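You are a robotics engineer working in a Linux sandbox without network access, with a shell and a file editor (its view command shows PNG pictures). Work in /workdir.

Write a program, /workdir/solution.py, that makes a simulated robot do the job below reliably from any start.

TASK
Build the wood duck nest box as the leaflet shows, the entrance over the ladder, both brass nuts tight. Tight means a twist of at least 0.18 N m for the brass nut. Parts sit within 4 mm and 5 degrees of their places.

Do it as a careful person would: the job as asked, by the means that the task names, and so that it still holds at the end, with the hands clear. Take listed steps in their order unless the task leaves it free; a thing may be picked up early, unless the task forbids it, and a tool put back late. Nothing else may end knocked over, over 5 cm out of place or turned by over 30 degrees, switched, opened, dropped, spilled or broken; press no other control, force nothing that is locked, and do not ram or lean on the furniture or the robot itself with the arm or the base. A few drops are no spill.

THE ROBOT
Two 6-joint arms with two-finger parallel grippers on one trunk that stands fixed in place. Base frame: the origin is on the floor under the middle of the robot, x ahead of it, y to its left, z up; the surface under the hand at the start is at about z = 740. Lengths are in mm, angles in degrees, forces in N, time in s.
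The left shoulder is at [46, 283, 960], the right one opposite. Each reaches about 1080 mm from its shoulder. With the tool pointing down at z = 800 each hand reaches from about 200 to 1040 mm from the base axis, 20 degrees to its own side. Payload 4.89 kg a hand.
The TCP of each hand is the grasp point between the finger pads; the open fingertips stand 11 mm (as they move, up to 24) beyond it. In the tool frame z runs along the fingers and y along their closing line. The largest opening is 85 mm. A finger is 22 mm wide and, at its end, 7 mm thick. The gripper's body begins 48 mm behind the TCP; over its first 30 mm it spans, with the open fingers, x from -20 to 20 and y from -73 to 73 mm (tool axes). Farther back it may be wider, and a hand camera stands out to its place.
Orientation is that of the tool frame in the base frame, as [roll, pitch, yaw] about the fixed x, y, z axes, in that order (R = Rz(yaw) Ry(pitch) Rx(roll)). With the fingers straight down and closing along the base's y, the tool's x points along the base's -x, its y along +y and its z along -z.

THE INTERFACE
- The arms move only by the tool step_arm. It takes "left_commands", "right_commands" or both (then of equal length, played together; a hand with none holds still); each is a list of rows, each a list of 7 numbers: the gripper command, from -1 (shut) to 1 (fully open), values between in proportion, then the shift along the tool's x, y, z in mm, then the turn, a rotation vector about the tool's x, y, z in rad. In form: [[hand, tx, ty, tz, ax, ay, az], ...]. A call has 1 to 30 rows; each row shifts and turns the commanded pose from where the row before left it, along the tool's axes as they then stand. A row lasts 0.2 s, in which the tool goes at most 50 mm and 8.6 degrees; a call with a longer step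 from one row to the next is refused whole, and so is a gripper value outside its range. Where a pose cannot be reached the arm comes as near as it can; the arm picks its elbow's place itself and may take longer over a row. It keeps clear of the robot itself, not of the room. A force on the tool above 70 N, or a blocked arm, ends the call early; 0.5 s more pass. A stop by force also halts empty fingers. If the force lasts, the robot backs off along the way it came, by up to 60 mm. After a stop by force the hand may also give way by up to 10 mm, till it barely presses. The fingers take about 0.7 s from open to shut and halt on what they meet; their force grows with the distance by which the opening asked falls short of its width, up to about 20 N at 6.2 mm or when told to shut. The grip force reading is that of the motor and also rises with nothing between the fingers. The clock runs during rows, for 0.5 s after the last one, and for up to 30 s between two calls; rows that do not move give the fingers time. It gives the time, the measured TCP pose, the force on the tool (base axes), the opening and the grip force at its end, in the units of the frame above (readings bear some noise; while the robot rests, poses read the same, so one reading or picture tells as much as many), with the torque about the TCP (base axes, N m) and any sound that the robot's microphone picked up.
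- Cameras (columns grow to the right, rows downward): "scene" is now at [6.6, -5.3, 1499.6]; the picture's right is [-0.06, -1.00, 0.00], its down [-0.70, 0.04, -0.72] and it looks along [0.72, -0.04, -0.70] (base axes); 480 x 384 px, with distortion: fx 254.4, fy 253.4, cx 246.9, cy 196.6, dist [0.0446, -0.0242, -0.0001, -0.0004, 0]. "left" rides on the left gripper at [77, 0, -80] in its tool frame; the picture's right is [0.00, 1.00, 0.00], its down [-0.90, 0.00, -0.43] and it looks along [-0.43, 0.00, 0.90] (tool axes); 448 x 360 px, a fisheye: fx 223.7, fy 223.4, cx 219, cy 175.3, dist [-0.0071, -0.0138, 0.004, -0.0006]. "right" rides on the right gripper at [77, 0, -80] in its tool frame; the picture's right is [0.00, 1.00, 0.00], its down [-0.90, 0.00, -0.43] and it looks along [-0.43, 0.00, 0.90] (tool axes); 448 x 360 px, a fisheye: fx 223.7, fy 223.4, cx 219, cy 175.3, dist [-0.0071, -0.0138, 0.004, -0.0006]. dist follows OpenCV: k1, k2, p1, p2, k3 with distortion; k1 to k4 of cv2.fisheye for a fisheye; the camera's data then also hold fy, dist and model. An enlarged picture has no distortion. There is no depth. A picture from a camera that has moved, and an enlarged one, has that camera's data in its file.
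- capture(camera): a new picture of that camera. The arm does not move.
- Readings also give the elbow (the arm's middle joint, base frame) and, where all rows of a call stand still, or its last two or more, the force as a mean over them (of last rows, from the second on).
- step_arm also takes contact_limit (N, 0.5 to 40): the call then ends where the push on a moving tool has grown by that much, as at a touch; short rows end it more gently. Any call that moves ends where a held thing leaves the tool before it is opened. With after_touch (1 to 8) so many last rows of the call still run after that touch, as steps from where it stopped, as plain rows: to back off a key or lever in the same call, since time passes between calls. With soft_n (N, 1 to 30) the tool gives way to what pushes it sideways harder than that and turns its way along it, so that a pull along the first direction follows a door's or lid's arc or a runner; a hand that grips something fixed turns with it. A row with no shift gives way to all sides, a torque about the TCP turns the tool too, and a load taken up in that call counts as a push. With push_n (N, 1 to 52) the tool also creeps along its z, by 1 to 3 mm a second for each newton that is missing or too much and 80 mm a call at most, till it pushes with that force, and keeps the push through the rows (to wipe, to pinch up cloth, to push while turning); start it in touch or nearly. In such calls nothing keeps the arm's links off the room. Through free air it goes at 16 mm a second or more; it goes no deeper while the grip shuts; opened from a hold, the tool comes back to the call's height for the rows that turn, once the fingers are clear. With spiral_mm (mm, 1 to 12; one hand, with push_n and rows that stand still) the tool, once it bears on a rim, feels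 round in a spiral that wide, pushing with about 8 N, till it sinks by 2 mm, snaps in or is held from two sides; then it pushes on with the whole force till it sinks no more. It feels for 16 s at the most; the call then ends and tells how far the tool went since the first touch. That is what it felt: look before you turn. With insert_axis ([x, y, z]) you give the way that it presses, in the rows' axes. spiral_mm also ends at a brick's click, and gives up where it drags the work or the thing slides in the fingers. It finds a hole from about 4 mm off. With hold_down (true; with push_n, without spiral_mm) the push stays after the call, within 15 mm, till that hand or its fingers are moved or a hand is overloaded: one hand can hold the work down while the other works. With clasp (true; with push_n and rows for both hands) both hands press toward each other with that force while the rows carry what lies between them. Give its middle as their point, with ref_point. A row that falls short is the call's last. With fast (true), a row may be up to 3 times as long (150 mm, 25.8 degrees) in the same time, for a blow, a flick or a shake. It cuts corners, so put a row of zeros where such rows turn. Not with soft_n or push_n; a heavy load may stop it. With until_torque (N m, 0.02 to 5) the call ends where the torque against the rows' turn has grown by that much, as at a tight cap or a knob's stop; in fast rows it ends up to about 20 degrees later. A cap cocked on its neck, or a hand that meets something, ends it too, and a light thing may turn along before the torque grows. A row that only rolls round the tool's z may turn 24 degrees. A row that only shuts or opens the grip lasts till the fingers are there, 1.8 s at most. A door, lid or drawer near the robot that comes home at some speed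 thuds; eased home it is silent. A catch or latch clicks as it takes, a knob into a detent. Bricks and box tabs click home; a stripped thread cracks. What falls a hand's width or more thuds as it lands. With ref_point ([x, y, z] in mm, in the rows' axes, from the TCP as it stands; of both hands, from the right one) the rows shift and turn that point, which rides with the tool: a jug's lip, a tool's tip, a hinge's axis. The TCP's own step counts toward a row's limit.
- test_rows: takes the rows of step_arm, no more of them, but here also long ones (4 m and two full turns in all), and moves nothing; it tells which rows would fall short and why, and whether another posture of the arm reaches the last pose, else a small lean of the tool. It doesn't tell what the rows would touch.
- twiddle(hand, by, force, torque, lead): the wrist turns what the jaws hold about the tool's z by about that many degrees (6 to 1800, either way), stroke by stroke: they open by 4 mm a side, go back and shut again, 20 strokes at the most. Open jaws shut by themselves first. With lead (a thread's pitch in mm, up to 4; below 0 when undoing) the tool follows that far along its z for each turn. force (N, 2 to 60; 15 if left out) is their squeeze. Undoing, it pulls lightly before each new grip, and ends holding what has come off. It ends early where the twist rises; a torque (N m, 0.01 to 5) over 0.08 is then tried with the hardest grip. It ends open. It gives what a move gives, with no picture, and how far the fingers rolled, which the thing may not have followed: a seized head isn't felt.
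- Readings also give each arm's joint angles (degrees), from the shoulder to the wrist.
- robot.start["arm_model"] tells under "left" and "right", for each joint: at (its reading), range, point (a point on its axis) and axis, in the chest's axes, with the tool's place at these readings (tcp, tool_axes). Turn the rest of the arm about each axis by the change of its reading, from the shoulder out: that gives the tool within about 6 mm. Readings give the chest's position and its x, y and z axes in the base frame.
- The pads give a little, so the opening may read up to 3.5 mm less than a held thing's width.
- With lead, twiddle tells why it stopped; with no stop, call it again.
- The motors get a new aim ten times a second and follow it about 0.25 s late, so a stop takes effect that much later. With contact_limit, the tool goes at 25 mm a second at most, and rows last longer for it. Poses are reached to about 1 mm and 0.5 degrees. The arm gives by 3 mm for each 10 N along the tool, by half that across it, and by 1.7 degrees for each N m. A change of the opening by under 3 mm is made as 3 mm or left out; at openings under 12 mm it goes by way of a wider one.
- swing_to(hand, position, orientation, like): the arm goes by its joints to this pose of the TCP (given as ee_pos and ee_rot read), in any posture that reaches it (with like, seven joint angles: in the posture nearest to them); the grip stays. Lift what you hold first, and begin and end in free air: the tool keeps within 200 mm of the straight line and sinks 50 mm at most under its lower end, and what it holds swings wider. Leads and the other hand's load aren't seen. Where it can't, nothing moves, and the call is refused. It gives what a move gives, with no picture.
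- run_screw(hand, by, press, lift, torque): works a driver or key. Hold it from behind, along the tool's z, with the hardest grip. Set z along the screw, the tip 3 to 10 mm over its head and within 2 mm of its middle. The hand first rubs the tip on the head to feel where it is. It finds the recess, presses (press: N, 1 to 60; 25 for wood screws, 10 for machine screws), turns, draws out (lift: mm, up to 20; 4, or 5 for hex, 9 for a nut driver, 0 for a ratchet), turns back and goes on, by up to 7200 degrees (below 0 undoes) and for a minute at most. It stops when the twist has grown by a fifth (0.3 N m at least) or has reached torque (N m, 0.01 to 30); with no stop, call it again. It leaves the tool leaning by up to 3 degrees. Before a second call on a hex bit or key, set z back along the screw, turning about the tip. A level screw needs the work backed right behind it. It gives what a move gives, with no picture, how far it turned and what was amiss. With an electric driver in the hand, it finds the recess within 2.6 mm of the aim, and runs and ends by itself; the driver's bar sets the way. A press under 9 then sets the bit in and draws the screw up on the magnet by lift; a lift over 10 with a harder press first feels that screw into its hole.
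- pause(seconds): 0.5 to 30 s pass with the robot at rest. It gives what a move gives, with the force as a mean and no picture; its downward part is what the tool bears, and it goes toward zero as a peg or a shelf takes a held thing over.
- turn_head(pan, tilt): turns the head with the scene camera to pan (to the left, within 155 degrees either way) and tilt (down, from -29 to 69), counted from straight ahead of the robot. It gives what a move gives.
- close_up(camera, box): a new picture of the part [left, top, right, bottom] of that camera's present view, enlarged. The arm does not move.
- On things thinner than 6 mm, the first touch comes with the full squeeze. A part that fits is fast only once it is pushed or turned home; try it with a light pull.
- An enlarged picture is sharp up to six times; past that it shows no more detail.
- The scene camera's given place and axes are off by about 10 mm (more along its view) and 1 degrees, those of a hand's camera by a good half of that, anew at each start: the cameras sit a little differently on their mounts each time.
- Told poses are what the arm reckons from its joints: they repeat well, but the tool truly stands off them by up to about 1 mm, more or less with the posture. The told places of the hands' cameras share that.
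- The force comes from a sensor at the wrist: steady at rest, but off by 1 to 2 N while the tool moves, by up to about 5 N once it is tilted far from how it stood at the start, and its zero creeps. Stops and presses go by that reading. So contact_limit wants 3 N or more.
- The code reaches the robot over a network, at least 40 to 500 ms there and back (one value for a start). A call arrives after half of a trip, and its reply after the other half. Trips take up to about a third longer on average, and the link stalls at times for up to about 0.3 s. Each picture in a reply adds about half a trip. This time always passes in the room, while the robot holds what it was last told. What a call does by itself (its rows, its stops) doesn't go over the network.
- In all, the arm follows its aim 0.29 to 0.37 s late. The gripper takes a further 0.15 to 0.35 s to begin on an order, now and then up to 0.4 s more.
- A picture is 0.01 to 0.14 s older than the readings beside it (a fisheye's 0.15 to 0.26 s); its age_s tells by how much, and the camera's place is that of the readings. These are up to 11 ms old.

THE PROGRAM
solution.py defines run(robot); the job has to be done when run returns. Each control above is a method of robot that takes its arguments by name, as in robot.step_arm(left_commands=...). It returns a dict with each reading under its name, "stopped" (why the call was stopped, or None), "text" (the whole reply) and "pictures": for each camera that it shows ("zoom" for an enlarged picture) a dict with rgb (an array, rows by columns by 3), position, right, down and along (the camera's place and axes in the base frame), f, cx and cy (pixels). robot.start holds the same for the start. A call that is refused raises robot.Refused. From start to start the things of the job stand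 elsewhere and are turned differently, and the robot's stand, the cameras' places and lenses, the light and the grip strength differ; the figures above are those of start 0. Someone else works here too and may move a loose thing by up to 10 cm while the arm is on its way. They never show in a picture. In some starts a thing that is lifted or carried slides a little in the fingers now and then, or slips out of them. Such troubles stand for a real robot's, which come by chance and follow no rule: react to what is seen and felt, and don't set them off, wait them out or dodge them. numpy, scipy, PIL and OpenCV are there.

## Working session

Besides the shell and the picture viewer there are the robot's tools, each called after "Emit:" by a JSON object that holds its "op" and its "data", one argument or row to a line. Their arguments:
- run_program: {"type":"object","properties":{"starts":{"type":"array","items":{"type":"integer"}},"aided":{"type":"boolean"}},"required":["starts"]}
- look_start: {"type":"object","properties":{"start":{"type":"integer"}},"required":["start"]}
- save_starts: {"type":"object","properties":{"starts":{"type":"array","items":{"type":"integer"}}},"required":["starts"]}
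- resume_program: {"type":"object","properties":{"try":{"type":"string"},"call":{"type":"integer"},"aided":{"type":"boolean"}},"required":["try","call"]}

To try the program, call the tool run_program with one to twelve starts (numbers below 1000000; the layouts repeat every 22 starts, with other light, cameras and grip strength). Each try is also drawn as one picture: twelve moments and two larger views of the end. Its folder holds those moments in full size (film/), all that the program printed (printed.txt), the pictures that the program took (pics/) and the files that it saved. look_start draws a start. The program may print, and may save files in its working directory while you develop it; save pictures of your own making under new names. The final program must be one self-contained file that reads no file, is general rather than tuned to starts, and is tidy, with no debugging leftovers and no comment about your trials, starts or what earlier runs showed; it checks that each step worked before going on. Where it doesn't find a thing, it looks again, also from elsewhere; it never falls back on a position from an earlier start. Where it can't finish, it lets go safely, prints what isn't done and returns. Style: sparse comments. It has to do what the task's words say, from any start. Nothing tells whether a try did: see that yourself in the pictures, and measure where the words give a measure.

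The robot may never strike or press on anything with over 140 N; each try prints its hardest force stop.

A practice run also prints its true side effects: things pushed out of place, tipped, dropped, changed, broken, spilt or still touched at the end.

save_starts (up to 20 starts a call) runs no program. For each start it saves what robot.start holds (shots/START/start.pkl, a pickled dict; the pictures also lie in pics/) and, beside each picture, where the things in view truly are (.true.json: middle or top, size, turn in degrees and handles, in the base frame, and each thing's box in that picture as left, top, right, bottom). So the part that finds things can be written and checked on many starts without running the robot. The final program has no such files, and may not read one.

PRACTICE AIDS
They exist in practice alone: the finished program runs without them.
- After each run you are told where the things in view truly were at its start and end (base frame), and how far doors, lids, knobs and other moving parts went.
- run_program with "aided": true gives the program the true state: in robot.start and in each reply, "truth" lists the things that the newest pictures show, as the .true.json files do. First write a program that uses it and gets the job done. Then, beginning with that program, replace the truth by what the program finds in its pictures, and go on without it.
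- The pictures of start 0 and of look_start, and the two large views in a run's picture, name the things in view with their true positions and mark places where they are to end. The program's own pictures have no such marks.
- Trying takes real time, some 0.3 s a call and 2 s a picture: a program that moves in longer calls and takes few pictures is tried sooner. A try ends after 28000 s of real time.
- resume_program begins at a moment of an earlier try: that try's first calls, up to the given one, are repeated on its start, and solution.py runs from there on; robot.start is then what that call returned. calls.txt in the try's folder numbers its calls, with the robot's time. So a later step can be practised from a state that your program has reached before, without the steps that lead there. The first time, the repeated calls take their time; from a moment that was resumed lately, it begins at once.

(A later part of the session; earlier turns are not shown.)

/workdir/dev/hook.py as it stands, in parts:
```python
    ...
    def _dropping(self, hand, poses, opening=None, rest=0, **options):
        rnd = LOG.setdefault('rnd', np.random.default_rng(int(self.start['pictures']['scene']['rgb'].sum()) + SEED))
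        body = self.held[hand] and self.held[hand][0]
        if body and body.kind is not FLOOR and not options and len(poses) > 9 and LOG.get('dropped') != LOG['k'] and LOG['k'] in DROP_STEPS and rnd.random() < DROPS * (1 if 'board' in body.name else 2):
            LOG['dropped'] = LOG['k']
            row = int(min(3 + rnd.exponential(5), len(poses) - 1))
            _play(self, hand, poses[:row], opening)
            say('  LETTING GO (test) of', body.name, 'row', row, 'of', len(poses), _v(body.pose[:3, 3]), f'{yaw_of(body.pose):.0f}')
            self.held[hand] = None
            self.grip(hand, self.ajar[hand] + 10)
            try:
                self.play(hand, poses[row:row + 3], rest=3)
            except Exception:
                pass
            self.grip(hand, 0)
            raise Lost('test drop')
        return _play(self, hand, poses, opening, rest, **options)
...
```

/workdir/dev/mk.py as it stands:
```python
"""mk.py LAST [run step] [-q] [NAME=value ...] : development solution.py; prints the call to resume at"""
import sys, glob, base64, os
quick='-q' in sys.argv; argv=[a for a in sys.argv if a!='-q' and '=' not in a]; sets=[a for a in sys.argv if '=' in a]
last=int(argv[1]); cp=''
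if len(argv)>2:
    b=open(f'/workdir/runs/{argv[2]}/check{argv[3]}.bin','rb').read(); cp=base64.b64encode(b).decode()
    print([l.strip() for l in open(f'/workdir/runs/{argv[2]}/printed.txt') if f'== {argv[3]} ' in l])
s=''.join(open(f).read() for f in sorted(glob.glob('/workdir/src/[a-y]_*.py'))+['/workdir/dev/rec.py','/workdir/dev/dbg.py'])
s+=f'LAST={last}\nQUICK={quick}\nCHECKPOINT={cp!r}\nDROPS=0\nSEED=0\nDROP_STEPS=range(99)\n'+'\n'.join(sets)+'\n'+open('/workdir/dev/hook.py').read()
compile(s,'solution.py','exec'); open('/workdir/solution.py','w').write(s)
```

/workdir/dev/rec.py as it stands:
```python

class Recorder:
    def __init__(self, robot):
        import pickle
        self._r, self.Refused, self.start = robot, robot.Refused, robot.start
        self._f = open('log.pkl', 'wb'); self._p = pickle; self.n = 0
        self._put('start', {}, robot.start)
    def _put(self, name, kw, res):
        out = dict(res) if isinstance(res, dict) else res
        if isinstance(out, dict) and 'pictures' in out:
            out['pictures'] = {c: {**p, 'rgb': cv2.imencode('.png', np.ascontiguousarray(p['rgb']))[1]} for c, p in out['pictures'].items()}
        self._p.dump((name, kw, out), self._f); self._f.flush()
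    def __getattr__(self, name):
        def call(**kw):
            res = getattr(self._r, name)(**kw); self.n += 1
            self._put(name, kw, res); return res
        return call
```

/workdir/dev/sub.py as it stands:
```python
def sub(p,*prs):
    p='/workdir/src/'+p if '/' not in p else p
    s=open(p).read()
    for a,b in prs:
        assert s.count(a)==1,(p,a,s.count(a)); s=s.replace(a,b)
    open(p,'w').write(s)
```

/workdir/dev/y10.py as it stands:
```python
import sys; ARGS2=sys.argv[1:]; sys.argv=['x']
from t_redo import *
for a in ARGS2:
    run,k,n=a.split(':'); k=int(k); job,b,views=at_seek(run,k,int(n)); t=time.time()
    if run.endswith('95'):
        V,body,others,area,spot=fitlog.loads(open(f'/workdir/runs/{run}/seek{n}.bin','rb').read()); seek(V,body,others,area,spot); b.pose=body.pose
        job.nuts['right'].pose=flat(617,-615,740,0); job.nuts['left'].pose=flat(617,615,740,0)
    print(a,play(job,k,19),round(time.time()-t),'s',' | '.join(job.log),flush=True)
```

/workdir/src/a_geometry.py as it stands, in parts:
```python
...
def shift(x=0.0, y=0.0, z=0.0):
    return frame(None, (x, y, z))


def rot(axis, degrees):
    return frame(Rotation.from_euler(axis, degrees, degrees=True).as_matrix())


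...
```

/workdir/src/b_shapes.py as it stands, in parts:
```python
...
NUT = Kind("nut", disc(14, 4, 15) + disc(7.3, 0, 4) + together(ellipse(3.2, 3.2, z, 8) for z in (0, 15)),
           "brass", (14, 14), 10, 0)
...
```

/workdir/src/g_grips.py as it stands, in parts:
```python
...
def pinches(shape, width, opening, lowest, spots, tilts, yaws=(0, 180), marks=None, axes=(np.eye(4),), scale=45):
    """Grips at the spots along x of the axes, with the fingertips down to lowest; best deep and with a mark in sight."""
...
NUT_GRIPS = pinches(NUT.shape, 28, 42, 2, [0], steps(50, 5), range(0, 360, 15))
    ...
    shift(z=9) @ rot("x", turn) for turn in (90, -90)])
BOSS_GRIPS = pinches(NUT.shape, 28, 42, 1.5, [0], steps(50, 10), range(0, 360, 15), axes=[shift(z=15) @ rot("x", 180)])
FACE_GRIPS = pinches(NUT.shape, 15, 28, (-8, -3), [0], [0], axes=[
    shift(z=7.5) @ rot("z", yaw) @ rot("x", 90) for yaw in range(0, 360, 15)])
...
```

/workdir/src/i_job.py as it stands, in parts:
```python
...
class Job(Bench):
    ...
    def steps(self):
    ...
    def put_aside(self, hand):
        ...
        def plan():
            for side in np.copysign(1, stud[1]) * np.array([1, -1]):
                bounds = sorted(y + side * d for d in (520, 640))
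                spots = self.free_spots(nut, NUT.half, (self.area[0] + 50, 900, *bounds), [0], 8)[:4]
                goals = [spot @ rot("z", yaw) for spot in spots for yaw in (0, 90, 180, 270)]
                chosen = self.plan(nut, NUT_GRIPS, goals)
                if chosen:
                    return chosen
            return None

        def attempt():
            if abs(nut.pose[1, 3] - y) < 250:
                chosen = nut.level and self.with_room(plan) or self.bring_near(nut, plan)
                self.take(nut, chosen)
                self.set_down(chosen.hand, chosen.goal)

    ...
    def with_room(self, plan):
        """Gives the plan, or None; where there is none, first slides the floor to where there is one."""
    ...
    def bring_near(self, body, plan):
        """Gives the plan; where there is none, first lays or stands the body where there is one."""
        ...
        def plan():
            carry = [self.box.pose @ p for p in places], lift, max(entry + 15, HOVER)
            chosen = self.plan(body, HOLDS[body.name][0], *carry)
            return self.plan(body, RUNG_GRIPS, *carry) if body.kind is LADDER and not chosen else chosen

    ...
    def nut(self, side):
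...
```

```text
truly, at the start (base frame, mm): nest box floor middle [801.0, -33.0, 777.0], turned -90.0 degrees; wall board middle [740.0, 247.0, 804.0], turned 0.0 degrees; wall board middle [740.0, -247.0, 804.0], turned 0.0 degrees; wall board middle [740.0, 291.0, 804.0], turned 0.0 degrees; wall board middle [740.0, -291.0, 804.0], turned 0.0 degrees; wall board middle [740.0, 335.0, 804.0], turned 0.0 degrees; wall board middle [740.0, -335.0, 804.0], turned 0.0 degrees; wall board middle [740.0, 379.0, 804.0], turned 0.0 degrees; wall board middle [740.0, -379.0, 804.0], turned 0.0 degrees; entrance board middle [740.0, 203.0, 804.0], turned 0.0 degrees; wall board middle [740.0, -203.0, 804.0], turned 0.0 degrees; wall board middle [740.0, 423.0, 804.0], turned 0.0 degrees; wall board middle [740.0, -423.0, 804.0], turned 0.0 degrees; top board middle [740.0, 467.0, 795.0], turned 0.0 degrees; top board middle [740.0, -467.0, 795.0], turned 0.0 degrees; duckling ladder middle [623.0, -10.0, 749.0], turned 5.0 degrees
truly, at the end (base frame, mm): nest box floor middle [681.0, 2.0, 777.0], turned -179.0 degrees; wall board middle [740.0, 247.0, 804.0], turned 0.0 degrees; wall board middle [740.0, -247.0, 804.0], turned 0.0 degrees; wall board middle [740.0, 291.0, 804.0], turned 0.0 degrees; wall board middle [740.0, -291.0, 804.0], turned 0.0 degrees; wall board middle [740.0, 335.0, 804.0], turned 0.0 degrees; wall board middle [740.0, -335.0, 804.0], turned 0.0 degrees; wall board middle [740.0, 379.0, 804.0], turned 0.0 degrees; wall board middle [740.0, -379.0, 804.0], turned 0.0 degrees; entrance board middle [740.0, 203.0, 804.0], turned 0.0 degrees; wall board middle [740.0, -203.0, 804.0], turned 0.0 degrees; wall board middle [740.0, 423.0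, 804.0], turned 0.0 degrees; wall board middle [740.0, -423.0, 804.0], turned 0.0 degrees; top board middle [740.0, 467.0, 795.0], turned 0.0 degrees; top board middle [740.0, -467.0, 795.0], turned 0.0 degrees; duckling ladder middle [680.0, 78.0, 859.0], turned 1.0 degrees
e spot [617 153 760] middle [707.7 125.2 746.1] -0 x [1.00 -0.00 0.00] z [-0.00 -0.00 1.00]
  65   SEEK nut True spot [708 125 748] middle [707.9 125.2 746.1] 139 x [-0.76 0.65 -0.00] z [-0.00 0.00 1.00]
  67    fit nut [1.1 0.2 0.0 -0.0 -0.0 -0.0] 0.98/140
  70   took nut NUT_GRIPS left at [707.0 125.7 740.0] 139 [-0.00 -0.00 1.00] grip [-1.1 1.1 26.8] [0.06 -0.06 -1.00] off [0.3 -0.0 -0.3 0.3 -0.0 -0.3] gap 27.2
  73    step_arm left {'contact_limit': 4} [630.5 552.8 767.0] F [0.4 0.0 1.2] gap 26.8 -> CONTACT | 
  76    fit nut [0.1 0.5 0.0 -0.0 -0.0 0.0] 0.98/140
  76   set down at [631.5 551.8 740.0] 0 [0.00 0.00 1.00]
  79    fit nut [-0.1 -1.5 0.0 -0.0 -0.0 0.0] 0.99/141
  82   took nut NUT_GRIPS right at [615.9 -162.3 740.0] 0 [-0.00 0.00 1.00] grip [-3.8 6.6 28.3] [0.21 -0.37 -0.91] off [-0.3 0.0 -0.2 -0.1 0.0 -0.2] gap 26.8
  85    step_arm right {'contact_limit': 4} [649.3 -588.2 768.9] F [0.8 -0.2 1.5] gap 26.8 -> CONTACT | 
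  88    fit nut [-1.0 0.0 0.0 -0.0 -0.0 -0.0] 1.00/142
  88   set down at [655.5 -584.2 740.0] 90 [0.00 0.00 1.00]
  91    fit ladder [-1.0 -0.5 -0.0 -0.0 -0.0 0.0] 0.77/408
  94   took ladder LADDER_GRIPS left at [622.7 -9.4 740.0] -85 [-0.00 0.00 1.00] grip [-4.3 0.0 25.2] [-0.71 0.00 -0.71] off [0.4 -0.0 0.3 0.1 0.0 -0.1] gap 50.0
  96    fit ladder [-1.3 0.4 0.8 -0.1 2.2 -0.0] 0.69/334
  96    fit ladder [0.7 0.1 0.1 -0.3 -0.6 0.2] 0.81/343
  96    fit floor [1.2 0.5 0.0 -0.0 -0.0 0.0] 0.77/568
  98    step_arm left {'contact_limit': 6} [703.3 -31.9 875.3] F [-0.2 0.7 -0.9] gap 50.0 -> CONTACT | 
  99    step_arm left {'push_n': 8, 'spiral_mm': 4} [704.2 -35.3 850.4] F [-0.0 1.1 6.4] gap 50.0 -> None | 
  99   seat True [0.0 -2.8 -0.5 1.2 -0.3 -0.9] box [801.5 -32.0 740.0] 89.9
 102    fit ladder [-0.1 1.3 0.8 -0.0 0.0 0.4] 0.82/326
 102   installed ladder [-0.1 0.4 0.0 0.0 0.0 1.2]
 102 == 2 bringing the floor within reach  t=284 real=71662
 104    fit floor [-0.1 0.6 -0.0 0.0 -0.0 0.7] 0.56/635
 107   took floor FLOOR_GRIPS left at [800.8 -32.1 740.0] 91 [0.00 -0.00 1.00] grip [97.5 4.8 67.5] [-0.00 -0.26 -0.97] off [-0.1 0.0 0.5 -0.1 0.1 -0.0] gap 15.2
 111    fit floor [-0.3 -0.1 -0.0 0.0 -0.0 0.1] 0.52/744
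 111 == 3 standing the ladder upright  t=306 real=71692
 113    fit ladder [0.1 0.3 0.0 0.3 0.0 -0.1] 0.87/336 | floor [0.5 -0.2 0.0 0.0 -0.0 0.1] 0.63/381
 119    fit ladder [0.1 0.5 0.0 0.3 0.0 -0.3] 0.89/315 | floor [0.3 3.4 -0.0 0.0 -0.0 0.0] 0.84/380
 119 == 4 bringing the roof within reach  t=322 real=71712

start 121: the program ran to its end; ended at 353 s after 135 calls; force stops 0; side effects: none; picture: runs/026_start121/film.png
truly, at the start (base frame, mm): nest box floor middle [815.0, 0.0, 777.0], turned -90.0 degrees; wall board middle [740.0, 247.0, 804.0], turned 0.0 degrees; wall board middle [740.0, -247.0, 804.0], turned 0.0 degrees; wall board middle [740.0, 291.0, 804.0], turned 0.0 degrees; wall board middle [740.0, -291.0, 804.0], turned 0.0 degrees; wall board middle [740.0, 335.0, 804.0], turned 0.0 degrees; wall board middle [740.0, -335.0, 804.0], turned 0.0 degrees; wall board middle [740.0, 379.0, 804.0], turned 0.0 degrees; wall board middle [740.0, -379.0, 804.0], turned 0.0 degrees; entrance board middle [740.0, 203.0, 804.0], turned 0.0 degrees; wall board middle [740.0, -203.0, 804.0], turned 0.0 degrees; wall board middle [740.0, 423.0, 804.0], turned 0.0 degrees; wall board middle [740.0, -423.0, 804.0], turned 0.0 degrees; top board middle [740.0, 467.0, 795.0], turned 0.0 degrees; top board middle [740.0, -467.0, 795.0], turned 0.0 degrees; duckling ladder middle [632.0, -46.0, 749.0], turned 6.0 degrees
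truly, at the end (base frame, mm): nest box floor middle [682.0, -1.0, 777.0], turned -180.0 degrees; wall board middle [741.0, 246.0, 804.0], turned 0.0 degrees; wall board middle [740.0, -247.0, 804.0], turned 0.0 degrees; wall board middle [740.0, 291.0, 804.0], turned 0.0 degrees; wall board middle [740.0, -291.0, 804.0], turned 0.0 degrees; wall board middle [740.0, 335.0, 804.0], turned 0.0 degrees; wall board middle [740.0, -335.0, 804.0], turned 0.0 degrees; wall board middle [740.0, 379.0, 804.0], turned 0.0 degrees; wall board middle [740.0, -379.0, 804.0], turned 0.0 degrees; entrance board middle [740.0, 203.0, 804.0], turned 0.0 degrees; wall board middle [740.0, -203.0, 804.0], turned 0.0 degrees; wall board middle [740.0, 423.0, 804.0], turned 0.0 degrees; wall board middle [740.0, -423.0, 804.0], turned 0.0 degrees; top board middle [740.0, 467.0, 795.0], turned 0.0 degrees; top board middle [740.0, -467.0, 795.0], turned 0.0 degrees; duckling ladder middle [683.0, 74.0, 859.0], turned 0.0 degrees
 middle [783.9 157.6 746.1] 0 x [1.00 0.00 0.00] z [-0.00 -0.00 1.00]
  58   SEEK nut False spot [999 169 760] middle [783.9 157.6 746.1] 0 x [1.00 0.00 0.00] z [-0.00 -0.00 1.00]
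  65   SEEK nut False spot [719 505 760] middle [783.9 157.6 746.1] 0 x [1.00 0.00 0.00] z [-0.00 -0.00 1.00]
  72   SEEK nut False spot [999 505 760] middle [783.9 157.6 746.1] 0 x [1.00 0.00 0.00] z [-0.00 -0.00 1.00]
  79   SEEK nut False spot [719 -167 760] middle [783.9 157.6 746.1] 0 x [1.00 0.00 0.00] z [-0.00 -0.00 1.00]
  86   SEEK nut False spot [999 -167 771] middle [783.9 157.6 746.1] 0 x [1.00 0.00 0.00] z [-0.00 -0.00 1.00]
  92   SEEK nut False spot [719 -503 760] middle [783.9 157.6 746.1] 0 x [1.00 0.00 0.00] z [-0.00 -0.00 1.00]
  99   SEEK nut False spot [999 -503 760] middle [783.9 157.6 746.1] 0 x [1.00 0.00 0.00] z [-0.00 -0.00 1.00]
the nut was not found: it may show once the racks are empty
 101    fit nut [-0.2 -1.4 0.0 0.0 -0.0 -0.0] 0.83/30
 104   took nut NUT_GRIPS right at [791.7 -160.6 740.0] 0 [-0.00 -0.00 1.00] grip [0.0 6.1 28.2] [-0.00 -0.34 -0.94] off [-0.1 -0.0 0.3 0.0 0.3 0.1] gap 28.0
 108    step_arm right {'contact_limit': 4} [882.1 -606.7 768.1] F [1.0 0.0 0.3] gap 28.0 -> CONTACT | 
 111    fit nut [0.6 0.2 0.0 -0.0 -0.0 -0.0] 0.99/141
 111   set down at [882.5 -600.6 740.0] 180 [0.00 0.00 1.00]
 113    fit ladder [-1.0 -0.5 0.0 -0.0 -0.0 0.0] 0.81/461
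 116   took ladder LADDER_GRIPS right at [632.1 -45.7 740.0] -84 [0.00 0.00 1.00] grip [-34.3 0.0 25.2] [-0.71 0.00 -0.71] off [0.1 -0.0 0.3 0.3 0.0 0.1] gap 50.0
 118    fit ladder [-1.9 0.3 0.7 -0.0 0.5 -0.1] 0.87/234
 118    fit floor [1.0 -0.8 0.0 0.0 0.0 0.1] 0.80/530
 120    step_arm right {'contact_limit': 6} [723.2 0.6 824.3] F [0.2 0.4 1.5] gap 50.0 -> CONTACT | 
 120   seat True [0.0 0.1 -0.1 0.1 -0.2 -0.2] box [815.9 0.9 740.0] 90.1
 123    fit ladder [-0.1 -0.2 0.3 -0.0 0.0 -0.1] 0.88/252
 123   installed ladder [-0.1 0.2 0.0 0.0 0.0 0.0]
 123 == 2 bringing the floor within reach  t=324 real=71817
 125    fit floor [-0.5 1.6 0.0 -0.0 -0.0 0.1] 0.88/577
 128   took floor FLOOR_GRIPS right at [814.4 0.3 740.0] 90 [0.00 0.00 1.00] grip [-97.5 0.0 65.5] [0.00 0.00 -1.00] off [-0.6 -0.0 -0.2 0.3 0.0 0.2] gap 14.8
 132    fit floor [-0.1 0.1 0.0 -0.0 -0.0 -0.1] 0.85/567
 132 == 3 standing the ladder upright  t=344 real=71849
 135    fit ladder [0.0 -0.5 0.0 -0.2 0.0 0.2] 0.85/345 | floor [0.9 -1.5 -0.0 0.0 -0.0 -0.2] 0.85/391
 135 == 4 bringing the roof within reach  t=353 real=71859
```

```bash
cd /workdir; grep -ho "the [a-z ]* \(slipped out\|slid down\)" runs/0{19,20,21,22,23,24,25}_*/printed.txt | sort | uniq -c; for r in runs/025_*; do echo $r $(grep -c "slipped out\|slid down" $r/printed.txt) $(grep -o "the [a-z ]* \(slipped out\|slid down\)" $r/printed.txt | cut -d' ' -f2 | tr '\n' ' '); done; grep -v "fit \|^PADD" runs/026_start116/printed.txt | cut -c1-200
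```

```text
      5 the batten slipped out
      4 the entrance board slipped out
      1 the ladder slipped out
      9 the nut slipped out
      4 the roof half slipped out
      1 the top board slid down
      9 the top board slipped out
     23 the wall board slipped out
runs/025_start100 0
runs/025_start101 2 ladder wall
runs/025_start102 3 nut wall batten
runs/025_start103 3 wall top roof
runs/025_start104 0
runs/025_start105 3 wall entrance top
runs/025_start106 0
runs/025_start107 5 wall wall roof nut nut
runs/025_start96 0
runs/025_start97 0
runs/025_start98 6 nut wall wall entrance top batten
runs/025_start99 7 wall entrance top roof batten batten nut
   0 == 0 finding the parts  t=0 real=71260
  22 rack [740 384] -0 | rack [740 -285] 0 | floor [813 48] 88 | roof half [1033 -358] 94 | roof half [958 451] 92 | batten [765 -505] 19 | ladder [622 65] -86 | leaflet [1125 159] 2 | nut [850 209] -
  22 == 1 the ladder  t=44 real=71337
  28   took nut NUT_GRIPS right at [631.6 -98.4 740.0] 0 [0.00 0.00 1.00] grip [1.6 5.9 28.2] [-0.09 -0.33 -0.94] off [0.6 -0.0 -0.1 -0.2 -0.2 -0.1] gap 26.9
  30   LETTING GO (test) of nut row 5 of 29 [664.7 -100.4 871.8] 11
  31    SOUND ['heard: thud']
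test drop: trying again
  39   SEEK nut True spot [665 -100 760] middle [674.3 -85.6 741.4] 128 x [-0.62 0.79 -0.02] z [-0.10 -0.06 0.99]
  45   SEEK nut True spot [674 -86 743] middle [673.9 -86.0 749.0] 128 x [-0.61 0.79 -0.00] z [0.04 0.03 -1.00]
the nut is out of reach: trying again
  51   SEEK nut True spot [674 -86 760] middle [674.6 -87.1 741.4] 161 x [-0.94 0.33 -0.12] z [-0.09 0.09 0.99]
  57   SEEK nut True spot [674 -87 743] middle [673.9 -86.2 748.9] 115 x [-0.42 0.91 0.02] z [-0.01 0.02 -1.00]
the nut is out of reach: trying again
  63   SEEK nut True spot [674 -86 760] middle [674.0 -86.5 741.4] 149 x [-0.86 0.51 -0.03] z [0.00 0.06 1.00]
  69   SEEK nut True spot [674 -86 743] middle [673.9 -86.2 749.0] -31 x [0.86 -0.51 0.03] z [0.03 -0.02 -1.00]
the nut is out of reach: trying again
  75   SEEK nut True spot [674 -86 760] middle [674.4 -87.3 740.8] 108 x [-0.30 0.94 -0.12] z [-0.05 0.11 0.99]
  81   SEEK nut True spot [674 -87 742] middle [673.8 -86.1 748.5] -87 x [0.05 -1.00 0.01] z [0.04 -0.01 -1.00]
the nut could not be handled: it stays where it lies for now
  87   took nut NUT_GRIPS left at [850.3 210.3 740.0] -0 [0.00 -0.00 1.00] grip [-0.0 -6.1 28.2] [0.00 0.34 -0.94] off [-0.8 0.0 -0.0 0.3 -0.3 -0.4] gap 27.3
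  91    step_arm left {'contact_limit': 4} [655.6 606.6 768.2] F [0.4 0.9 0.7] gap 27.3 -> CONTACT | 
  94   set down at [655.0 601.1 740.0] 180 [0.00 0.00 1.00]
  99   took ladder LADDER_GRIPS left at [621.8 65.7 740.0] -86 [0.00 0.00 1.00] grip [10.7 0.0 25.2] [-0.71 0.00 -0.71] off [0.4 -0.0 0.1 -0.0 0.1 -0.1] gap 49.9
 103    step_arm left {'contact_limit': 6} [719.7 53.9 869.9] F [3.9 1.0 4.9] gap 49.9 -> CONTACT | 
 103   seat True [-0.0 0.3 -0.7 0.2 -0.3 0.2] box [813.5 48.9 740.0] 87.5
 106   installed ladder [-0.1 -0.2 0.0 0.0 0.0 0.2]
 106 == 2 bringing the floor within reach  t=280 real=71738
the floor can't be slid into place: trying again
 112   SEEK floor True spot [814 49 760] middle [763.2 50.3 841.6] 88 x [0.04 1.00 -0.00] z [-0.00 0.00 1.00]
the floor can't be slid into place: trying again
 118   SEEK floor True spot [813 48 760] middle [763.3 50.3 841.6] 88 x [0.04 1.00 -0.00] z [-0.00 0.00 1.00]
the floor can't be slid into place: trying again
 124   SEEK floor True spot [813 48 760] middle [762.9 50.4 841.6] 88 x [0.04 1.00 -0.00] z [-0.00 0.00 1.00]
the floor can't be slid into place: trying again
 130   SEEK floor True spot [813 48 760] middle [763.3 50.3 841.6] 88 x [0.04 1.00 -0.00] z [-0.00 0.00 1.00]
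the floor can't be slid into place: trying again
 136   SEEK floor True spot [813 48 760] middle [763.1 50.2 841.6] 88 x [0.04 1.00 -0.00] z [-0.00 0.00 1.00]
the floor can't be slid into place: trying again
 142   SEEK floor True spot [813 48 760] middle [763.2 50.2 841.6] 88 x [0.04 1.00 -0.00] z [-0.00 0.00 1.00]
the floor can't be slid into place: trying again
 148   SEEK floor True spot [813 48 760] middle [763.0 50.3 841.6] 88 x [0.04 1.00 -0.00] z [-0.00 0.00 1.00]
the floor can't be slid into place: trying again
 154   SEEK floor True spot [813 48 760] middle [763.2 50.1 841.6] 88 x [0.04 1.00 -0.00] z [-0.00 0.00 1.00]
the floor can't be slid into place: trying again
 160   SEEK floor True spot [813 48 760] middle [763.1 50.4 841.6] 88 x [0.04 1.00 -0.00] z [-0.00 0.00 1.00]
 161 FAILED the floor could not be handled
```

```bash
cd /workdir; for f in $(grep -l "nut slipped out" runs/0{19,20,21,22,23,24,25}_*/printed.txt); do echo "--- $f: $(tail -1 $f | cut -c1-80)"; grep -v "fit " $f | awk '/== /{s=$0} /took nut/{t=$0} /nut slipped out/{print s; print t; print prev; n=3} n>0{print; n--} {prev=$0}' | cut -c1-190; done
```

```text
--- runs/019_start56/printed.txt:  336 FAILED the wall board could not be handled
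  22 == 1 the ladder  t=46 real=49670
  62   took nut NUT_GRIPS left at [646.7 241.4 740.0] -0 [-0.00 -0.00 1.00] grip [-0.0 -4.6 27.9] [0.00 0.26 -0.97] off [-0.2 -0.0 0.5 0.1 -0.3 -0.2] gap 28.0
  64    step_arm left {} [678.1 255.0 904.8] F [-0.4 0.9 -0.9] gap 0.0 -> stopped in row 5 (left hand): the held thing left the tool; the commanded pose is now the measured one | 
the nut slipped out of the left hand: trying again
  70   SEEK nut True spot [647 238 760] middle [604.8 231.1 747.8] -124 x [-0.56 -0.83 0.05] z [-0.07 -0.01 -1.00]
  76   SEEK nut True spot [605 231 746] middle [605.0 231.5 749.2] 51 x [0.62 0.78 0.02] z [0.03 0.00 -1.00]
--- runs/020_start72/printed.txt:  425 ALL DONE
  34 == 1 the ladder  t=88 real=54664
  40   took nut NUT_GRIPS right at [632.6 -98.8 740.0] -0 [0.00 0.00 1.00] grip [1.6 5.9 28.2] [-0.09 -0.33 -0.94] off [0.2 0.0 -0.1 0.2 0.1 -0.0] gap 26.8
  41    step_arm right {} [634.7 -92.7 821.5] F [-0.2 -0.6 -0.6] gap 0.0 -> stopped in row 5 (right hand): the held thing left the tool; the commanded pose is now the measured one | 
the nut slipped out of the right hand: trying again
  47   SEEK nut True spot [633 -99 760] middle [634.8 -95.2 746.0] 0 x [1.00 0.00 0.00] z [-0.00 -0.00 1.00]
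  53   SEEK nut True spot [635 -95 747] middle [635.0 -95.4 746.0] -142 x [-0.79 -0.61 -0.00] z [-0.00 -0.00 1.00]
--- runs/020_start73/printed.txt:  419 FAILED the nut was not found
 303 == 23 the left nut  t=798 real=55797
 309   took nut UPRIGHT_GRIPS left at [878.5 543.6 740.0] -90 [-0.00 0.00 1.00] grip [0.0 0.0 25.9] [0.00 0.00 -1.00] off [0.1 -0.0 -0.6 -0.1 -0.0 0.4] gap 26.8
 310    step_arm left {} [874.9 433.1 937.7] F [-1.1 -0.1 0.1] gap 0.0 -> stopped in row 9 (left hand): the held thing left the tool; the commanded pose is now the measured one | 
the nut slipped out of the left hand: trying again
 316   SEEK nut True spot [881 512 760] middle [847.9 468.3 746.0] 159 x [-0.93 0.36 -0.00] z [-0.00 -0.00 1.00]
 322   SEEK nut True spot [848 468 747] middle [847.4 468.1 746.0] 159 x [-0.94 0.35 0.00] z [0.00 -0.00 1.00]
--- runs/023_start73/printed.txt:  339 ALL DONE
 303 == 23 the left nut  t=798 real=62796
 309   took nut UPRIGHT_GRIPS left at [878.1 544.1 740.0] -90 [-0.00 0.00 1.00] grip [0.0 0.0 25.9] [0.00 0.00 -1.00] off [0.1 0.0 0.2 -0.0 0.2 0.1] gap 26.8
 310    step_arm left {} [870.8 412.2 955.9] F [-0.9 0.4 0.4] gap 0.0 -> stopped in row 10 (left hand): the held thing left the tool; the commanded pose is now the measured one | 
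the nut slipped out of the left hand: trying again
 317   SEEK nut True spot [881 491 760] middle [904.9 375.9 746.1] 152 x [-0.88 0.48 -0.00] z [-0.00 0.00 1.00]
 323   SEEK nut True spot [905 376 748] middle [904.4 376.3 746.1] 0 x [1.00 0.00 -0.00] z [0.00 0.00 1.00]
--- runs/025_start102/printed.txt:  421 ALL DONE
  22 == 1 the ladder  t=44 real=67769
  28   took nut NUT_GRIPS left at [809.9 105.0 740.0] -0 [-0.00 -0.00 1.00] grip [-1.4 -0.8 26.8] [0.08 0.04 -1.00] off [-0.0 -0.0 -0.1 -0.2 0.2 0.3] gap 27.9
  30    step_arm left {} [809.2 210.6 938.2] F [0.2 -0.1 -0.2] gap 0.0 -> stopped in row 7 (left hand): the held thing left the tool; the commanded pose is now the measured one | 
the nut slipped out of the left hand: trying again
  37   SEEK nut False spot [810 105 760] middle [810.7 104.4 746.1] 0 x [1.00 0.00 0.00] z [-0.00 -0.00 1.00]
  43   SEEK nut True spot [810 105 760] middle [841.1 182.3 746.1] 0 x [1.00 0.00 0.00] z [-0.00 -0.00 1.00]
--- runs/025_start107/printed.txt:  512 ALL DONE
 428 == 23 the left nut  t=1182 real=69716
 434   took nut UPRIGHT_GRIPS left at [635.1 551.2 740.0] 180 [0.00 -0.00 1.00] grip [0.0 0.0 25.9] [0.00 0.00 -1.00] off [-0.1 0.0 -0.1 0.3 -0.1 -0.1] gap 27.4
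 435    step_arm left {} [666.3 543.7 850.3] F [-0.7 -0.5 -0.5] gap 0.0 -> stopped in row 5 (left hand): the held thing left the tool; the commanded pose is now the measured one | 
the nut slipped out of the left hand: trying again
 442   SEEK nut True spot [635 551 760] middle [670.2 567.5 740.1] 35 x [0.78 0.55 0.31] z [-0.26 -0.17 0.95]
 448   SEEK nut True spot [670 567 741] middle [668.2 566.7 748.3] 81 x [0.16 0.99 0.02] z [0.02 0.01 -1.00]
 428 == 23 the left nut  t=1182 real=69716
 453   took nut BOSS_GRIPS left at [668.4 566.4 755.7] 81 [0.02 0.01 -1.00] grip [11.9 -6.9 -10.3] [-0.66 0.38 0.64] off [0.3 -0.0 -0.3 -0.3 -0.0 -0.4] gap 28.1
 455    step_arm left {} [722.8 564.5 838.3] F [-0.2 -0.1 -1.0] gap 0.0 -> stopped in row 4 (left hand): the held thing left the tool; the commanded pose is now the measured one | 
the nut slipped out of the left hand: trying again
 462   SEEK nut True spot [680 564 760] middle [680.7 564.2 740.9] -136 x [-0.72 -0.69 0.08] z [0.06 0.06 1.00]
 468   SEEK nut True spot [681 564 742] middle [680.9 565.1 749.0] -3 x [1.00 -0.05 0.04] z [0.04 0.01 -1.00]
--- runs/025_start98/printed.txt:  450 ALL DONE
  22 == 1 the ladder  t=45 real=67644
  40   took nut NUT_GRIPS right at [616.8 -161.4 740.0] -0 [-0.00 0.00 1.00] grip [-3.8 6.6 28.3] [0.21 -0.37 -0.91] off [0.4 0.0 0.5 -0.2 0.3 0.0] gap 26.7
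  41    step_arm right {} [612.7 -155.1 822.3] F [0.9 0.6 1.9] gap 0.0 -> stopped in row 6 (right hand): the held thing left the tool; the commanded pose is now the measured one | 
the nut slipped out of the right hand: trying again
  48   SEEK nut True spot [617 -161 760] middle [609.7 -159.6 746.1] -132 x [-0.67 -0.75 -0.00] z [-0.00 -0.00 1.00]
  54   SEEK nut True spot [610 -160 747] middle [609.8 -159.2 746.1] -130 x [-0.64 -0.77 0.00] z [0.00 -0.00 1.00]
--- runs/025_start99/printed.txt:  506 ALL DONE
 453 == 22 the right nut  t=976 real=69171
 458   took nut UPRIGHT_GRIPS right at [857.1 -609.6 740.0] 180 [-0.00 -0.00 1.00] grip [0.0 0.0 25.9] [0.00 0.00 -1.00] off [0.1 -0.0 -0.1 0.0 0.3 -0.3] gap 27.4
 459    step_arm right {} [845.6 -401.2 1036.6] F [0.2 -0.9 -0.4] gap 0.0 -> stopped in row 11 (right hand): the held thing left the tool; the commanded pose is now the measured one | 
the nut slipped out of the right hand: trying again
 466   SEEK nut True spot [867 -532 760] middle [889.3 -409.6 746.1] 0 x [1.00 0.00 0.00] z [-0.00 -0.00 1.00]
 472   SEEK nut True spot [889 -410 747] middle [889.5 -409.9 746.1] 111 x [-0.37 0.93 0.00] z [-0.00 -0.00 1.00]
```

```bash
cd /workdir; for s in 110 112 113 117 118 119 120 121; do echo "--- $s"; grep -v "fit " runs/026_start$s/printed.txt | grep -B2 -A5 "LETTING" | cut -c1-190; done
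```

```text
--- 110
  22 == 1 the ladder  t=43 real=71286
  28   took nut NUT_GRIPS left at [635.0 -139.6 740.0] -0 [0.00 0.00 1.00] grip [1.6 2.7 27.4] [-0.09 -0.15 -0.98] off [-0.4 -0.0 -0.2 -0.3 -0.1 -0.1] gap 26.8
  30   LETTING GO (test) of nut row 3 of 32 [642.6 -127.1 877.1] 0
  31    SOUND ['heard: thud']
test drop: trying again
  39   SEEK nut True spot [643 -127 760] middle [660.6 -144.2 746.1] 113 x [-0.40 0.92 -0.00] z [-0.00 0.00 1.00]
  45   SEEK nut True spot [661 -144 747] middle [661.1 -144.0 749.4] -4 x [1.00 -0.07 0.03] z [0.03 -0.01 -1.00]
the nut is out of reach: trying again
--- 112
  22 == 1 the ladder  t=52 real=71289
  28   took nut NUT_GRIPS right at [671.3 -60.6 740.0] -0 [0.00 -0.00 1.00] grip [-8.9 8.9 26.7] [0.50 -0.50 -0.71] off [0.4 -0.0 -0.1 0.1 -0.3 -0.1] gap 27.6
  30   LETTING GO (test) of nut row 11 of 30 [709.5 -219.7 919.7] -47
  31    SOUND ['heard: thud']
test drop: trying again
  39   SEEK nut False spot [710 -220 768] middle [671.2 -61.3 746.1] 0 x [1.00 0.00 0.00] z [-0.00 -0.00 1.00]
  45   SEEK nut False spot [710 -220 768] middle [671.2 -61.3 746.1] 0 x [1.00 0.00 0.00] z [-0.00 -0.00 1.00]
  51   SEEK nut False spot [718 -67 760] middle [671.2 -61.3 746.1] 0 x [1.00 0.00 0.00] z [-0.00 -0.00 1.00]
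--- 113
  22 == 1 the ladder  t=41 real=71344
  28   took nut NUT_GRIPS right at [612.0 -89.0 740.0] 0 [-0.00 0.00 1.00] grip [0.0 4.6 27.9] [-0.00 -0.26 -0.97] off [-0.2 0.0 -0.6 0.1 0.4 -0.2] gap 27.6
  30   LETTING GO (test) of nut row 4 of 30 [627.7 -99.0 859.1] 3
  31    SOUND ['heard: thud']
test drop: trying again
  39   SEEK nut True spot [628 -99 760] middle [588.9 -109.2 748.4] 37 x [0.80 0.60 0.07] z [0.09 -0.00 -1.00]
  45   SEEK nut True spot [589 -109 747] middle [589.7 -108.9 750.5] -39 x [0.78 -0.62 0.07] z [0.08 -0.01 -1.00]
  51   took nut BOSS_GRIPS left at [588.1 -107.2 756.7] -39 [0.07 -0.01 -1.00] grip [-11.9 -6.9 -10.3] [0.66 0.38 0.64] off [0.5 0.0 0.2 0.1 -0.1 0.5] gap 26.8
--- 117
  22 == 1 the ladder  t=45 real=71203
  28   took nut NUT_GRIPS right at [670.8 142.9 740.0] -0 [-0.00 -0.00 1.00] grip [-1.6 -5.9 28.2] [0.09 0.33 -0.94] off [-0.2 -0.0 0.2 0.1 0.0 0.0] gap 28.0
  30   LETTING GO (test) of nut row 6 of 23 [725.7 -57.8 894.5] -0
  31    SOUND ['heard: thud']
test drop: trying again
  39   SEEK nut True spot [726 -58 760] middle [698.4 -156.0 746.1] -0 x [1.00 -0.00 0.00] z [-0.00 -0.00 1.00]
  45   SEEK nut True spot [698 -156 747] middle [700.3 -156.2 748.8] 179 x [-1.00 0.01 0.00] z [-0.00 -0.01 -1.00]
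the nut is out of reach: trying again
--- 118
  22 == 1 the ladder  t=44 real=71198
  27   took nut NUT_GRIPS left at [659.0 185.2 740.0] 0 [-0.00 -0.00 1.00] grip [-6.6 -3.8 28.3] [0.37 0.21 -0.91] off [-0.5 0.0 -0.3 0.1 0.3 -0.2] gap 27.5
  29   LETTING GO (test) of nut row 5 of 22 [693.7 223.7 885.1] -9
  30    SOUND ['heard: thud']
test drop: trying again
  38   SEEK nut True spot [694 224 760] middle [780.3 202.3 746.1] 0 x [1.00 0.00 0.00] z [-0.00 0.00 1.00]
  44   SEEK nut True spot [780 202 747] middle [781.1 202.9 749.8] -1 x [1.00 -0.01 0.01] z [0.01 0.00 -1.00]
the nut is out of reach: trying again
--- 119
  22 == 1 the ladder  t=43 real=71203
  27   took nut NUT_GRIPS left at [639.0 203.0 740.0] -0 [-0.00 -0.00 1.00] grip [-0.0 -6.1 28.2] [0.00 0.34 -0.94] off [0.2 0.0 -0.2 0.2 -0.0 -0.1] gap 28.0
  29   LETTING GO (test) of nut row 3 of 30 [638.7 186.4 841.7] 0
  30    SOUND ['heard: thud']
  31    SOUND ['heard: thud, thud, thud, thud']
test drop: trying again
  38   SEEK nut False spot [639 186 760] middle [639.4 202.1 746.1] -0 x [1.00 -0.00 0.00] z [-0.00 -0.00 1.00]
  45   SEEK nut False spot [639 186 760] middle [639.4 202.1 746.1] -0 x [1.00 -0.00 0.00] z [-0.00 -0.00 1.00]
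--- 120
  22 == 1 the ladder  t=48 real=71287
  28   took nut NUT_GRIPS left at [602.1 147.7 740.0] 0 [-0.00 -0.00 1.00] grip [-0.0 -6.1 28.2] [0.00 0.34 -0.94] off [0.5 0.0 -0.3 0.4 0.2 0.1] gap 28.1
  30   LETTING GO (test) of nut row 4 of 30 [615.3 151.9 858.9] -4
  31    SOUND ['heard: thud']
test drop: trying again
  39   SEEK nut True spot [615 152 760] middle [618.0 152.0 746.1] 0 x [1.00 0.00 0.00] z [-0.00 0.00 1.00]
  45   SEEK nut True spot [618 152 748] middle [618.3 152.0 746.1] 0 x [1.00 0.01 0.00] z [-0.00 -0.00 1.00]
the left hand missed the nut: trying again
--- 121
  22 == 1 the ladder  t=41 real=71348
  28   took nut NUT_GRIPS left at [783.8 157.6 740.0] 0 [-0.00 -0.00 1.00] grip [-0.0 -6.1 28.2] [0.00 0.34 -0.94] off [0.4 -0.0 0.2 0.3 0.0 0.0] gap 27.2
  30   LETTING GO (test) of nut row 10 of 30 [833.5 275.2 933.6] -41
test drop: trying again
  39   SEEK nut False spot [833 275 760] middle [783.9 157.6 746.1] 0 x [1.00 0.00 0.00] z [-0.00 -0.00 1.00]
  45   SEEK nut False spot [833 275 760] middle [783.9 157.6 746.1] 0 x [1.00 0.00 0.00] z [-0.00 -0.00 1.00]
  51   SEEK nut False spot [719 169 760] middle [783.9 157.6 746.1] 0 x [1.00 0.00 0.00] z [-0.00 -0.00 1.00]
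  58   SEEK nut False spot [999 169 760] middle [783.9 157.6 746.1] 0 x [1.00 0.00 0.00] z [-0.00 -0.00 1.00]
```

```bash
cd /workdir/dev; cat > /tmp/e.py <<'EOF'
from sub import sub
sub('i_job.py',
('''                goals = [spot @ rot("z", yaw) for spot in spots for yaw in (0, 90, 180, 270)]
                chosen = self.plan(nut, NUT_GRIPS, goals)
''','''                goals = np.reshape([spot @ rot("z", yaw) for spot in spots for yaw in (0, 90, 180, 270)], (-1, 4, 4))
                chosen = self.plan(nut, NUT_GRIPS, goals) or self.plan(nut, BOSS_GRIPS, goals @ OVERTURNED)
'''),
('''                chosen = nut.level and self.with_room(plan) or self.bring_near(nut, plan)
''','''                chosen = self.with_room(plan) or self.bring_near(nut, plan)
'''))
sub('g_grips.py',
('''BOSS_GRIPS = pinches(NUT.shape, 28, 42, 1.5, [0], steps(50, 10), range(0, 360, 15), axes=[shift(z=15) @ rot("x", 180)])
''','''OVERTURNED = shift(z=15) @ rot("x", 180)
BOSS_GRIPS = pinches(NUT.shape, 28, 42, 1.5, [0], steps(50, 10), range(0, 360, 15), axes=[OVERTURNED])
'''))
EOF
PYTHONPATH=. python /tmp/e.py
sed -i "s/if body and body.kind is not FLOOR and not options/if body and body.kind is not FLOOR and DROP_NAME in body.name and not options/" hook.py
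sed -i "s/DROP_STEPS=range(99)\\\\n'/DROP_STEPS=range(99)\\\\nDROP_NAME=\"\"\\\\n'/" mk.py; grep -n DROP_NAME mk.py hook.py | cut -c1-200
cat t_redo.py; time python y10.py 026_start110:1:45 026_start116:1:45 026_start117:1:45 026_start118:1:44 2>&1 | cut -c1-700
```

```text
mk.py:9:s+=f'LAST={last}\nQUICK={quick}\nCHECKPOINT={cp!r}\nDROPS=0\nSEED=0\nDROP_STEPS=range(99)\nDROP_NAME=""\n'+'\n'.join(sets)+'\n'+open('/workdir/dev/hook.py').read()
hook.py:11:        if body and body.kind is not FLOOR and DROP_NAME in body.name and not options and len(poses) > 9 and LOG.get('dropped') != LOG['k'] and LOG['k'] in DROP_STEPS and rnd.random() < DRO
"""t_redo.py RUN:STEP:SEEK ... : plans on from the pose found in that seek (fake robot)"""
import sys; ARGS=sys.argv[1:]; sys.argv=['x']
from t_step import *
import io,contextlib
def at_seek(run,k,n):
    job=resume(run,k); job.shunned=[]
    views,body,others,area,spot=fitlog.loads(open(f'/workdir/runs/{run}/seek{n}.bin','rb').read())
    line=[l for l in open(f'/workdir/runs/{run}/printed.txt') if l.startswith(f'{n:4d}   SEEK')][0]
    g=lambda key:np.array(line.split(f' {key} [')[1].split(']')[0].split(),float)
    x,z=unit(g('x')),unit(g('z')); y=unit(np.cross(z,x)); R=np.c_[np.cross(y,z),y,z]
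    pose=frame(R,g('middle')-R@body.shape.edges.reshape(-1,3).mean(0))
    same=[t for t in job.things if t.name==body.name]
    if body.kind is NUT and len(same)<len([o for o in others if o.name=='nut'])+1:
        b=[t for t in job.nuts.values() if t not in job.things][0]; job.things.append(b)
    else: b=max(same,key=lambda t:min([np.abs(t.pose-o.pose).max() for o in others if o.name==body.name],default=0))
    b.pose=pose
    return job,b,views
if __name__=='__main__':
  for a in ARGS:
    run,k,n=a.split(':'); k=int(k); job,b,views=at_seek(run,k,int(n)); t=time.time()
    job.persist=lambda b,a:a()
    print(a,play(job,k,k+1),round(time.time()-t),'s',' | '.join(job.log),flush=True)
026_start110:1:45 OK 5 s nut:l x2 t10 r55/51 c5/20->631,552,180 | nut:r x0 t20 r51/48 c5/40->655,-584,180 | lad:l x11 t45 r34/49 c8/40 | way29 c14 | flo:l x98 t15 r63/56 c40/40->680,0,0 | plumb left [[-1.0, 0.0, 0.0], [0.0, 0.0, -1.0]] | wal:l x-73 t21 r50/56 c4/17 | wal:r x-11 t0 r70/70 c7/40 | wal:r x-11 t0 r70/39 c7/40 | wal:l x-11 t0 r70/57 c7/40 | wal:l x-55 t0 r65/70 c7/16 | wal:r x-11 t0 r70/70 c7/40 | wal:r x-13 t7 r67/23 c6/40 | wal:l x-11 t0 r70/68 c7/40 | ent:l x-13 t7 r69/62 c30/40 | wal:r x-11 t0 r70/54 c7/40 | wal:r x-33 t35 r44/32 c17/40 | wal:l x-11 t0 r70/49 c12/40 | top:l x-8 t7 r66/49 c28/36 | top:r x-8 t7 r66/49 c28/36
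026_start116:1:45 OK 5 s nut:r x2 t8 r42/63 c6/29->847,-608,180 | nut:l x-0 t20 r50/47 c9/40->655,552,180 | lad:l x11 t45 r36/55 c8/40 | way29 c13 | flo:r x-98 t0 r51/56 c34/40->680,-20,0 | plumb left [[-1.0, 0.0, 0.0], [0.0, 0.0, -1.0]] | wal:l x-73 t21 r48/54 c4/17 | wal:r x-11 t0 r70/70 c7/40 | wal:r x-11 t0 r70/70 c7/40 | wal:l x-11 t0 r70/41 c7/40 | wal:l x-55 t0 r65/70 c7/16 | wal:r x-11 t0 r70/67 c7/40 | wal:r x-11 t0 r70/64 c7/40 | wal:l x-11 t0 r70/19 c7/40 | ent:l x-11 t0 r70/57 c35/40 | wal:r x-11 t0 r70/50 c7/40 | wal:r x-11 t0 r70/44 c12/40 | wal:l x-31 t28 r49/25 c14/40 | top:l x-8 t7 r67/52 c28/36 | top:r x-8 t7 r66/45 c28/36
026_start117:1:45 OK 5 s nut:r x-0 t21 r51/44 c12/21->626,-616,0 | nut:l x-5 t25 r47/47 c21/31->882,544,-90 | lad:r x-4 t45 r25/44 c19/40 | way32 c8 | flo:l x-98 t15 r49/52 c40/40->683,-0,0 | plumb left [[-1.0, 0.0, 0.0], [0.0, 0.0, -1.0]] | wal:l x-73 t21 r50/57 c4/17 | wal:r x-11 t0 r70/70 c7/40 | wal:r x-11 t0 r70/70 c7/40 | wal:l x-11 t0 r70/34 c7/40 | wal:l x-55 t0 r66/70 c7/16 | wal:r x-11 t0 r70/69 c7/40 | wal:r x-11 t0 r70/68 c7/40 | wal:l x-13 t7 r67/20 c6/40 | ent:l x-13 t7 r69/62 c31/40 | wal:r x-11 t0 r70/53 c7/40 | wal:r x-11 t0 r70/48 c12/40 | wal:l x-33 t35 r44/30 c17/40 | top:l x-8 t7 r66/49 c28/36 | top:r x-8 t7 r66/48 c28/36
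026_start118:1:44 OK 5 s way7 c11 | way7 c11 | flo:r x-98 t0 r46/29 c37/36->860,0,90 | nut:l x-0 t20 r50/47 c3/40->655,552,180 | nut:r x0 t20 r51/52 c8/20->823,-616,180 | lad:r x-4 t45 r26/49 c12/39 | way29 c13 | flo:l x98 t15 r59/55 c36/40->680,-20,0 | plumb left [[-1.0, 0.0, 0.0], [0.0, 0.0, -1.0]] | wal:l x-73 t21 r48/54 c4/17 | wal:r x-11 t0 r70/70 c7/40 | wal:r x-11 t0 r70/70 c7/40 | wal:l x-11 t0 r70/41 c7/40 | wal:l x-55 t0 r65/70 c7/16 | wal:r x-11 t0 r70/67 c7/40 | wal:r x-11 t0 r70/64 c7/40 | wal:l x-11 t0 r70/20 c7/40 | ent:l x-11 t0 r70/57 c36/40 | wal:r x-11 t0 r70/50 c7/40 | wal:r x-11 t0 r70/44 c12/40 | wal:l x-31 t28 r49/25 c14/40 | top:l x-8 t7 r67/52 c28/36 | top:r x-8 t7 r
real	0m23.502s
user	0m21.773s
sys	0m0.467s
```

```bash
cd /workdir; python dev/mk.py 3 -q DROPS=0.5 'DROP_STEPS=[1]' 'DROP_NAME="ladder"'; cat dev/digest.sh
```

```text
#!/bin/bash
# digest.sh BATCH : troubles and recoveries
for r in /workdir/runs/$1_*; do echo "# $(basename $r)"; grep -a -E 'trying again|SEEK|FAILED|ALL DONE|LETTING|SOUND|Traceback|Error|TAB_|END_|STUD_|seat False|set down at .* \[.* (0\.[0-8].|-[01]\...)\]$|may show' $r/printed.txt | grep -v 'out of reach\|SOUND' | sed -e 's/| clock.*//' -e 's/spot \[[^]]*\] //' -e 's/ x \[[^]]*\]//' -e 's/ grip \[.*off/ off/' -e 's/: trying again//' | uniq -f1 | cut -c1-150 | head -${2:-14}; done
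```

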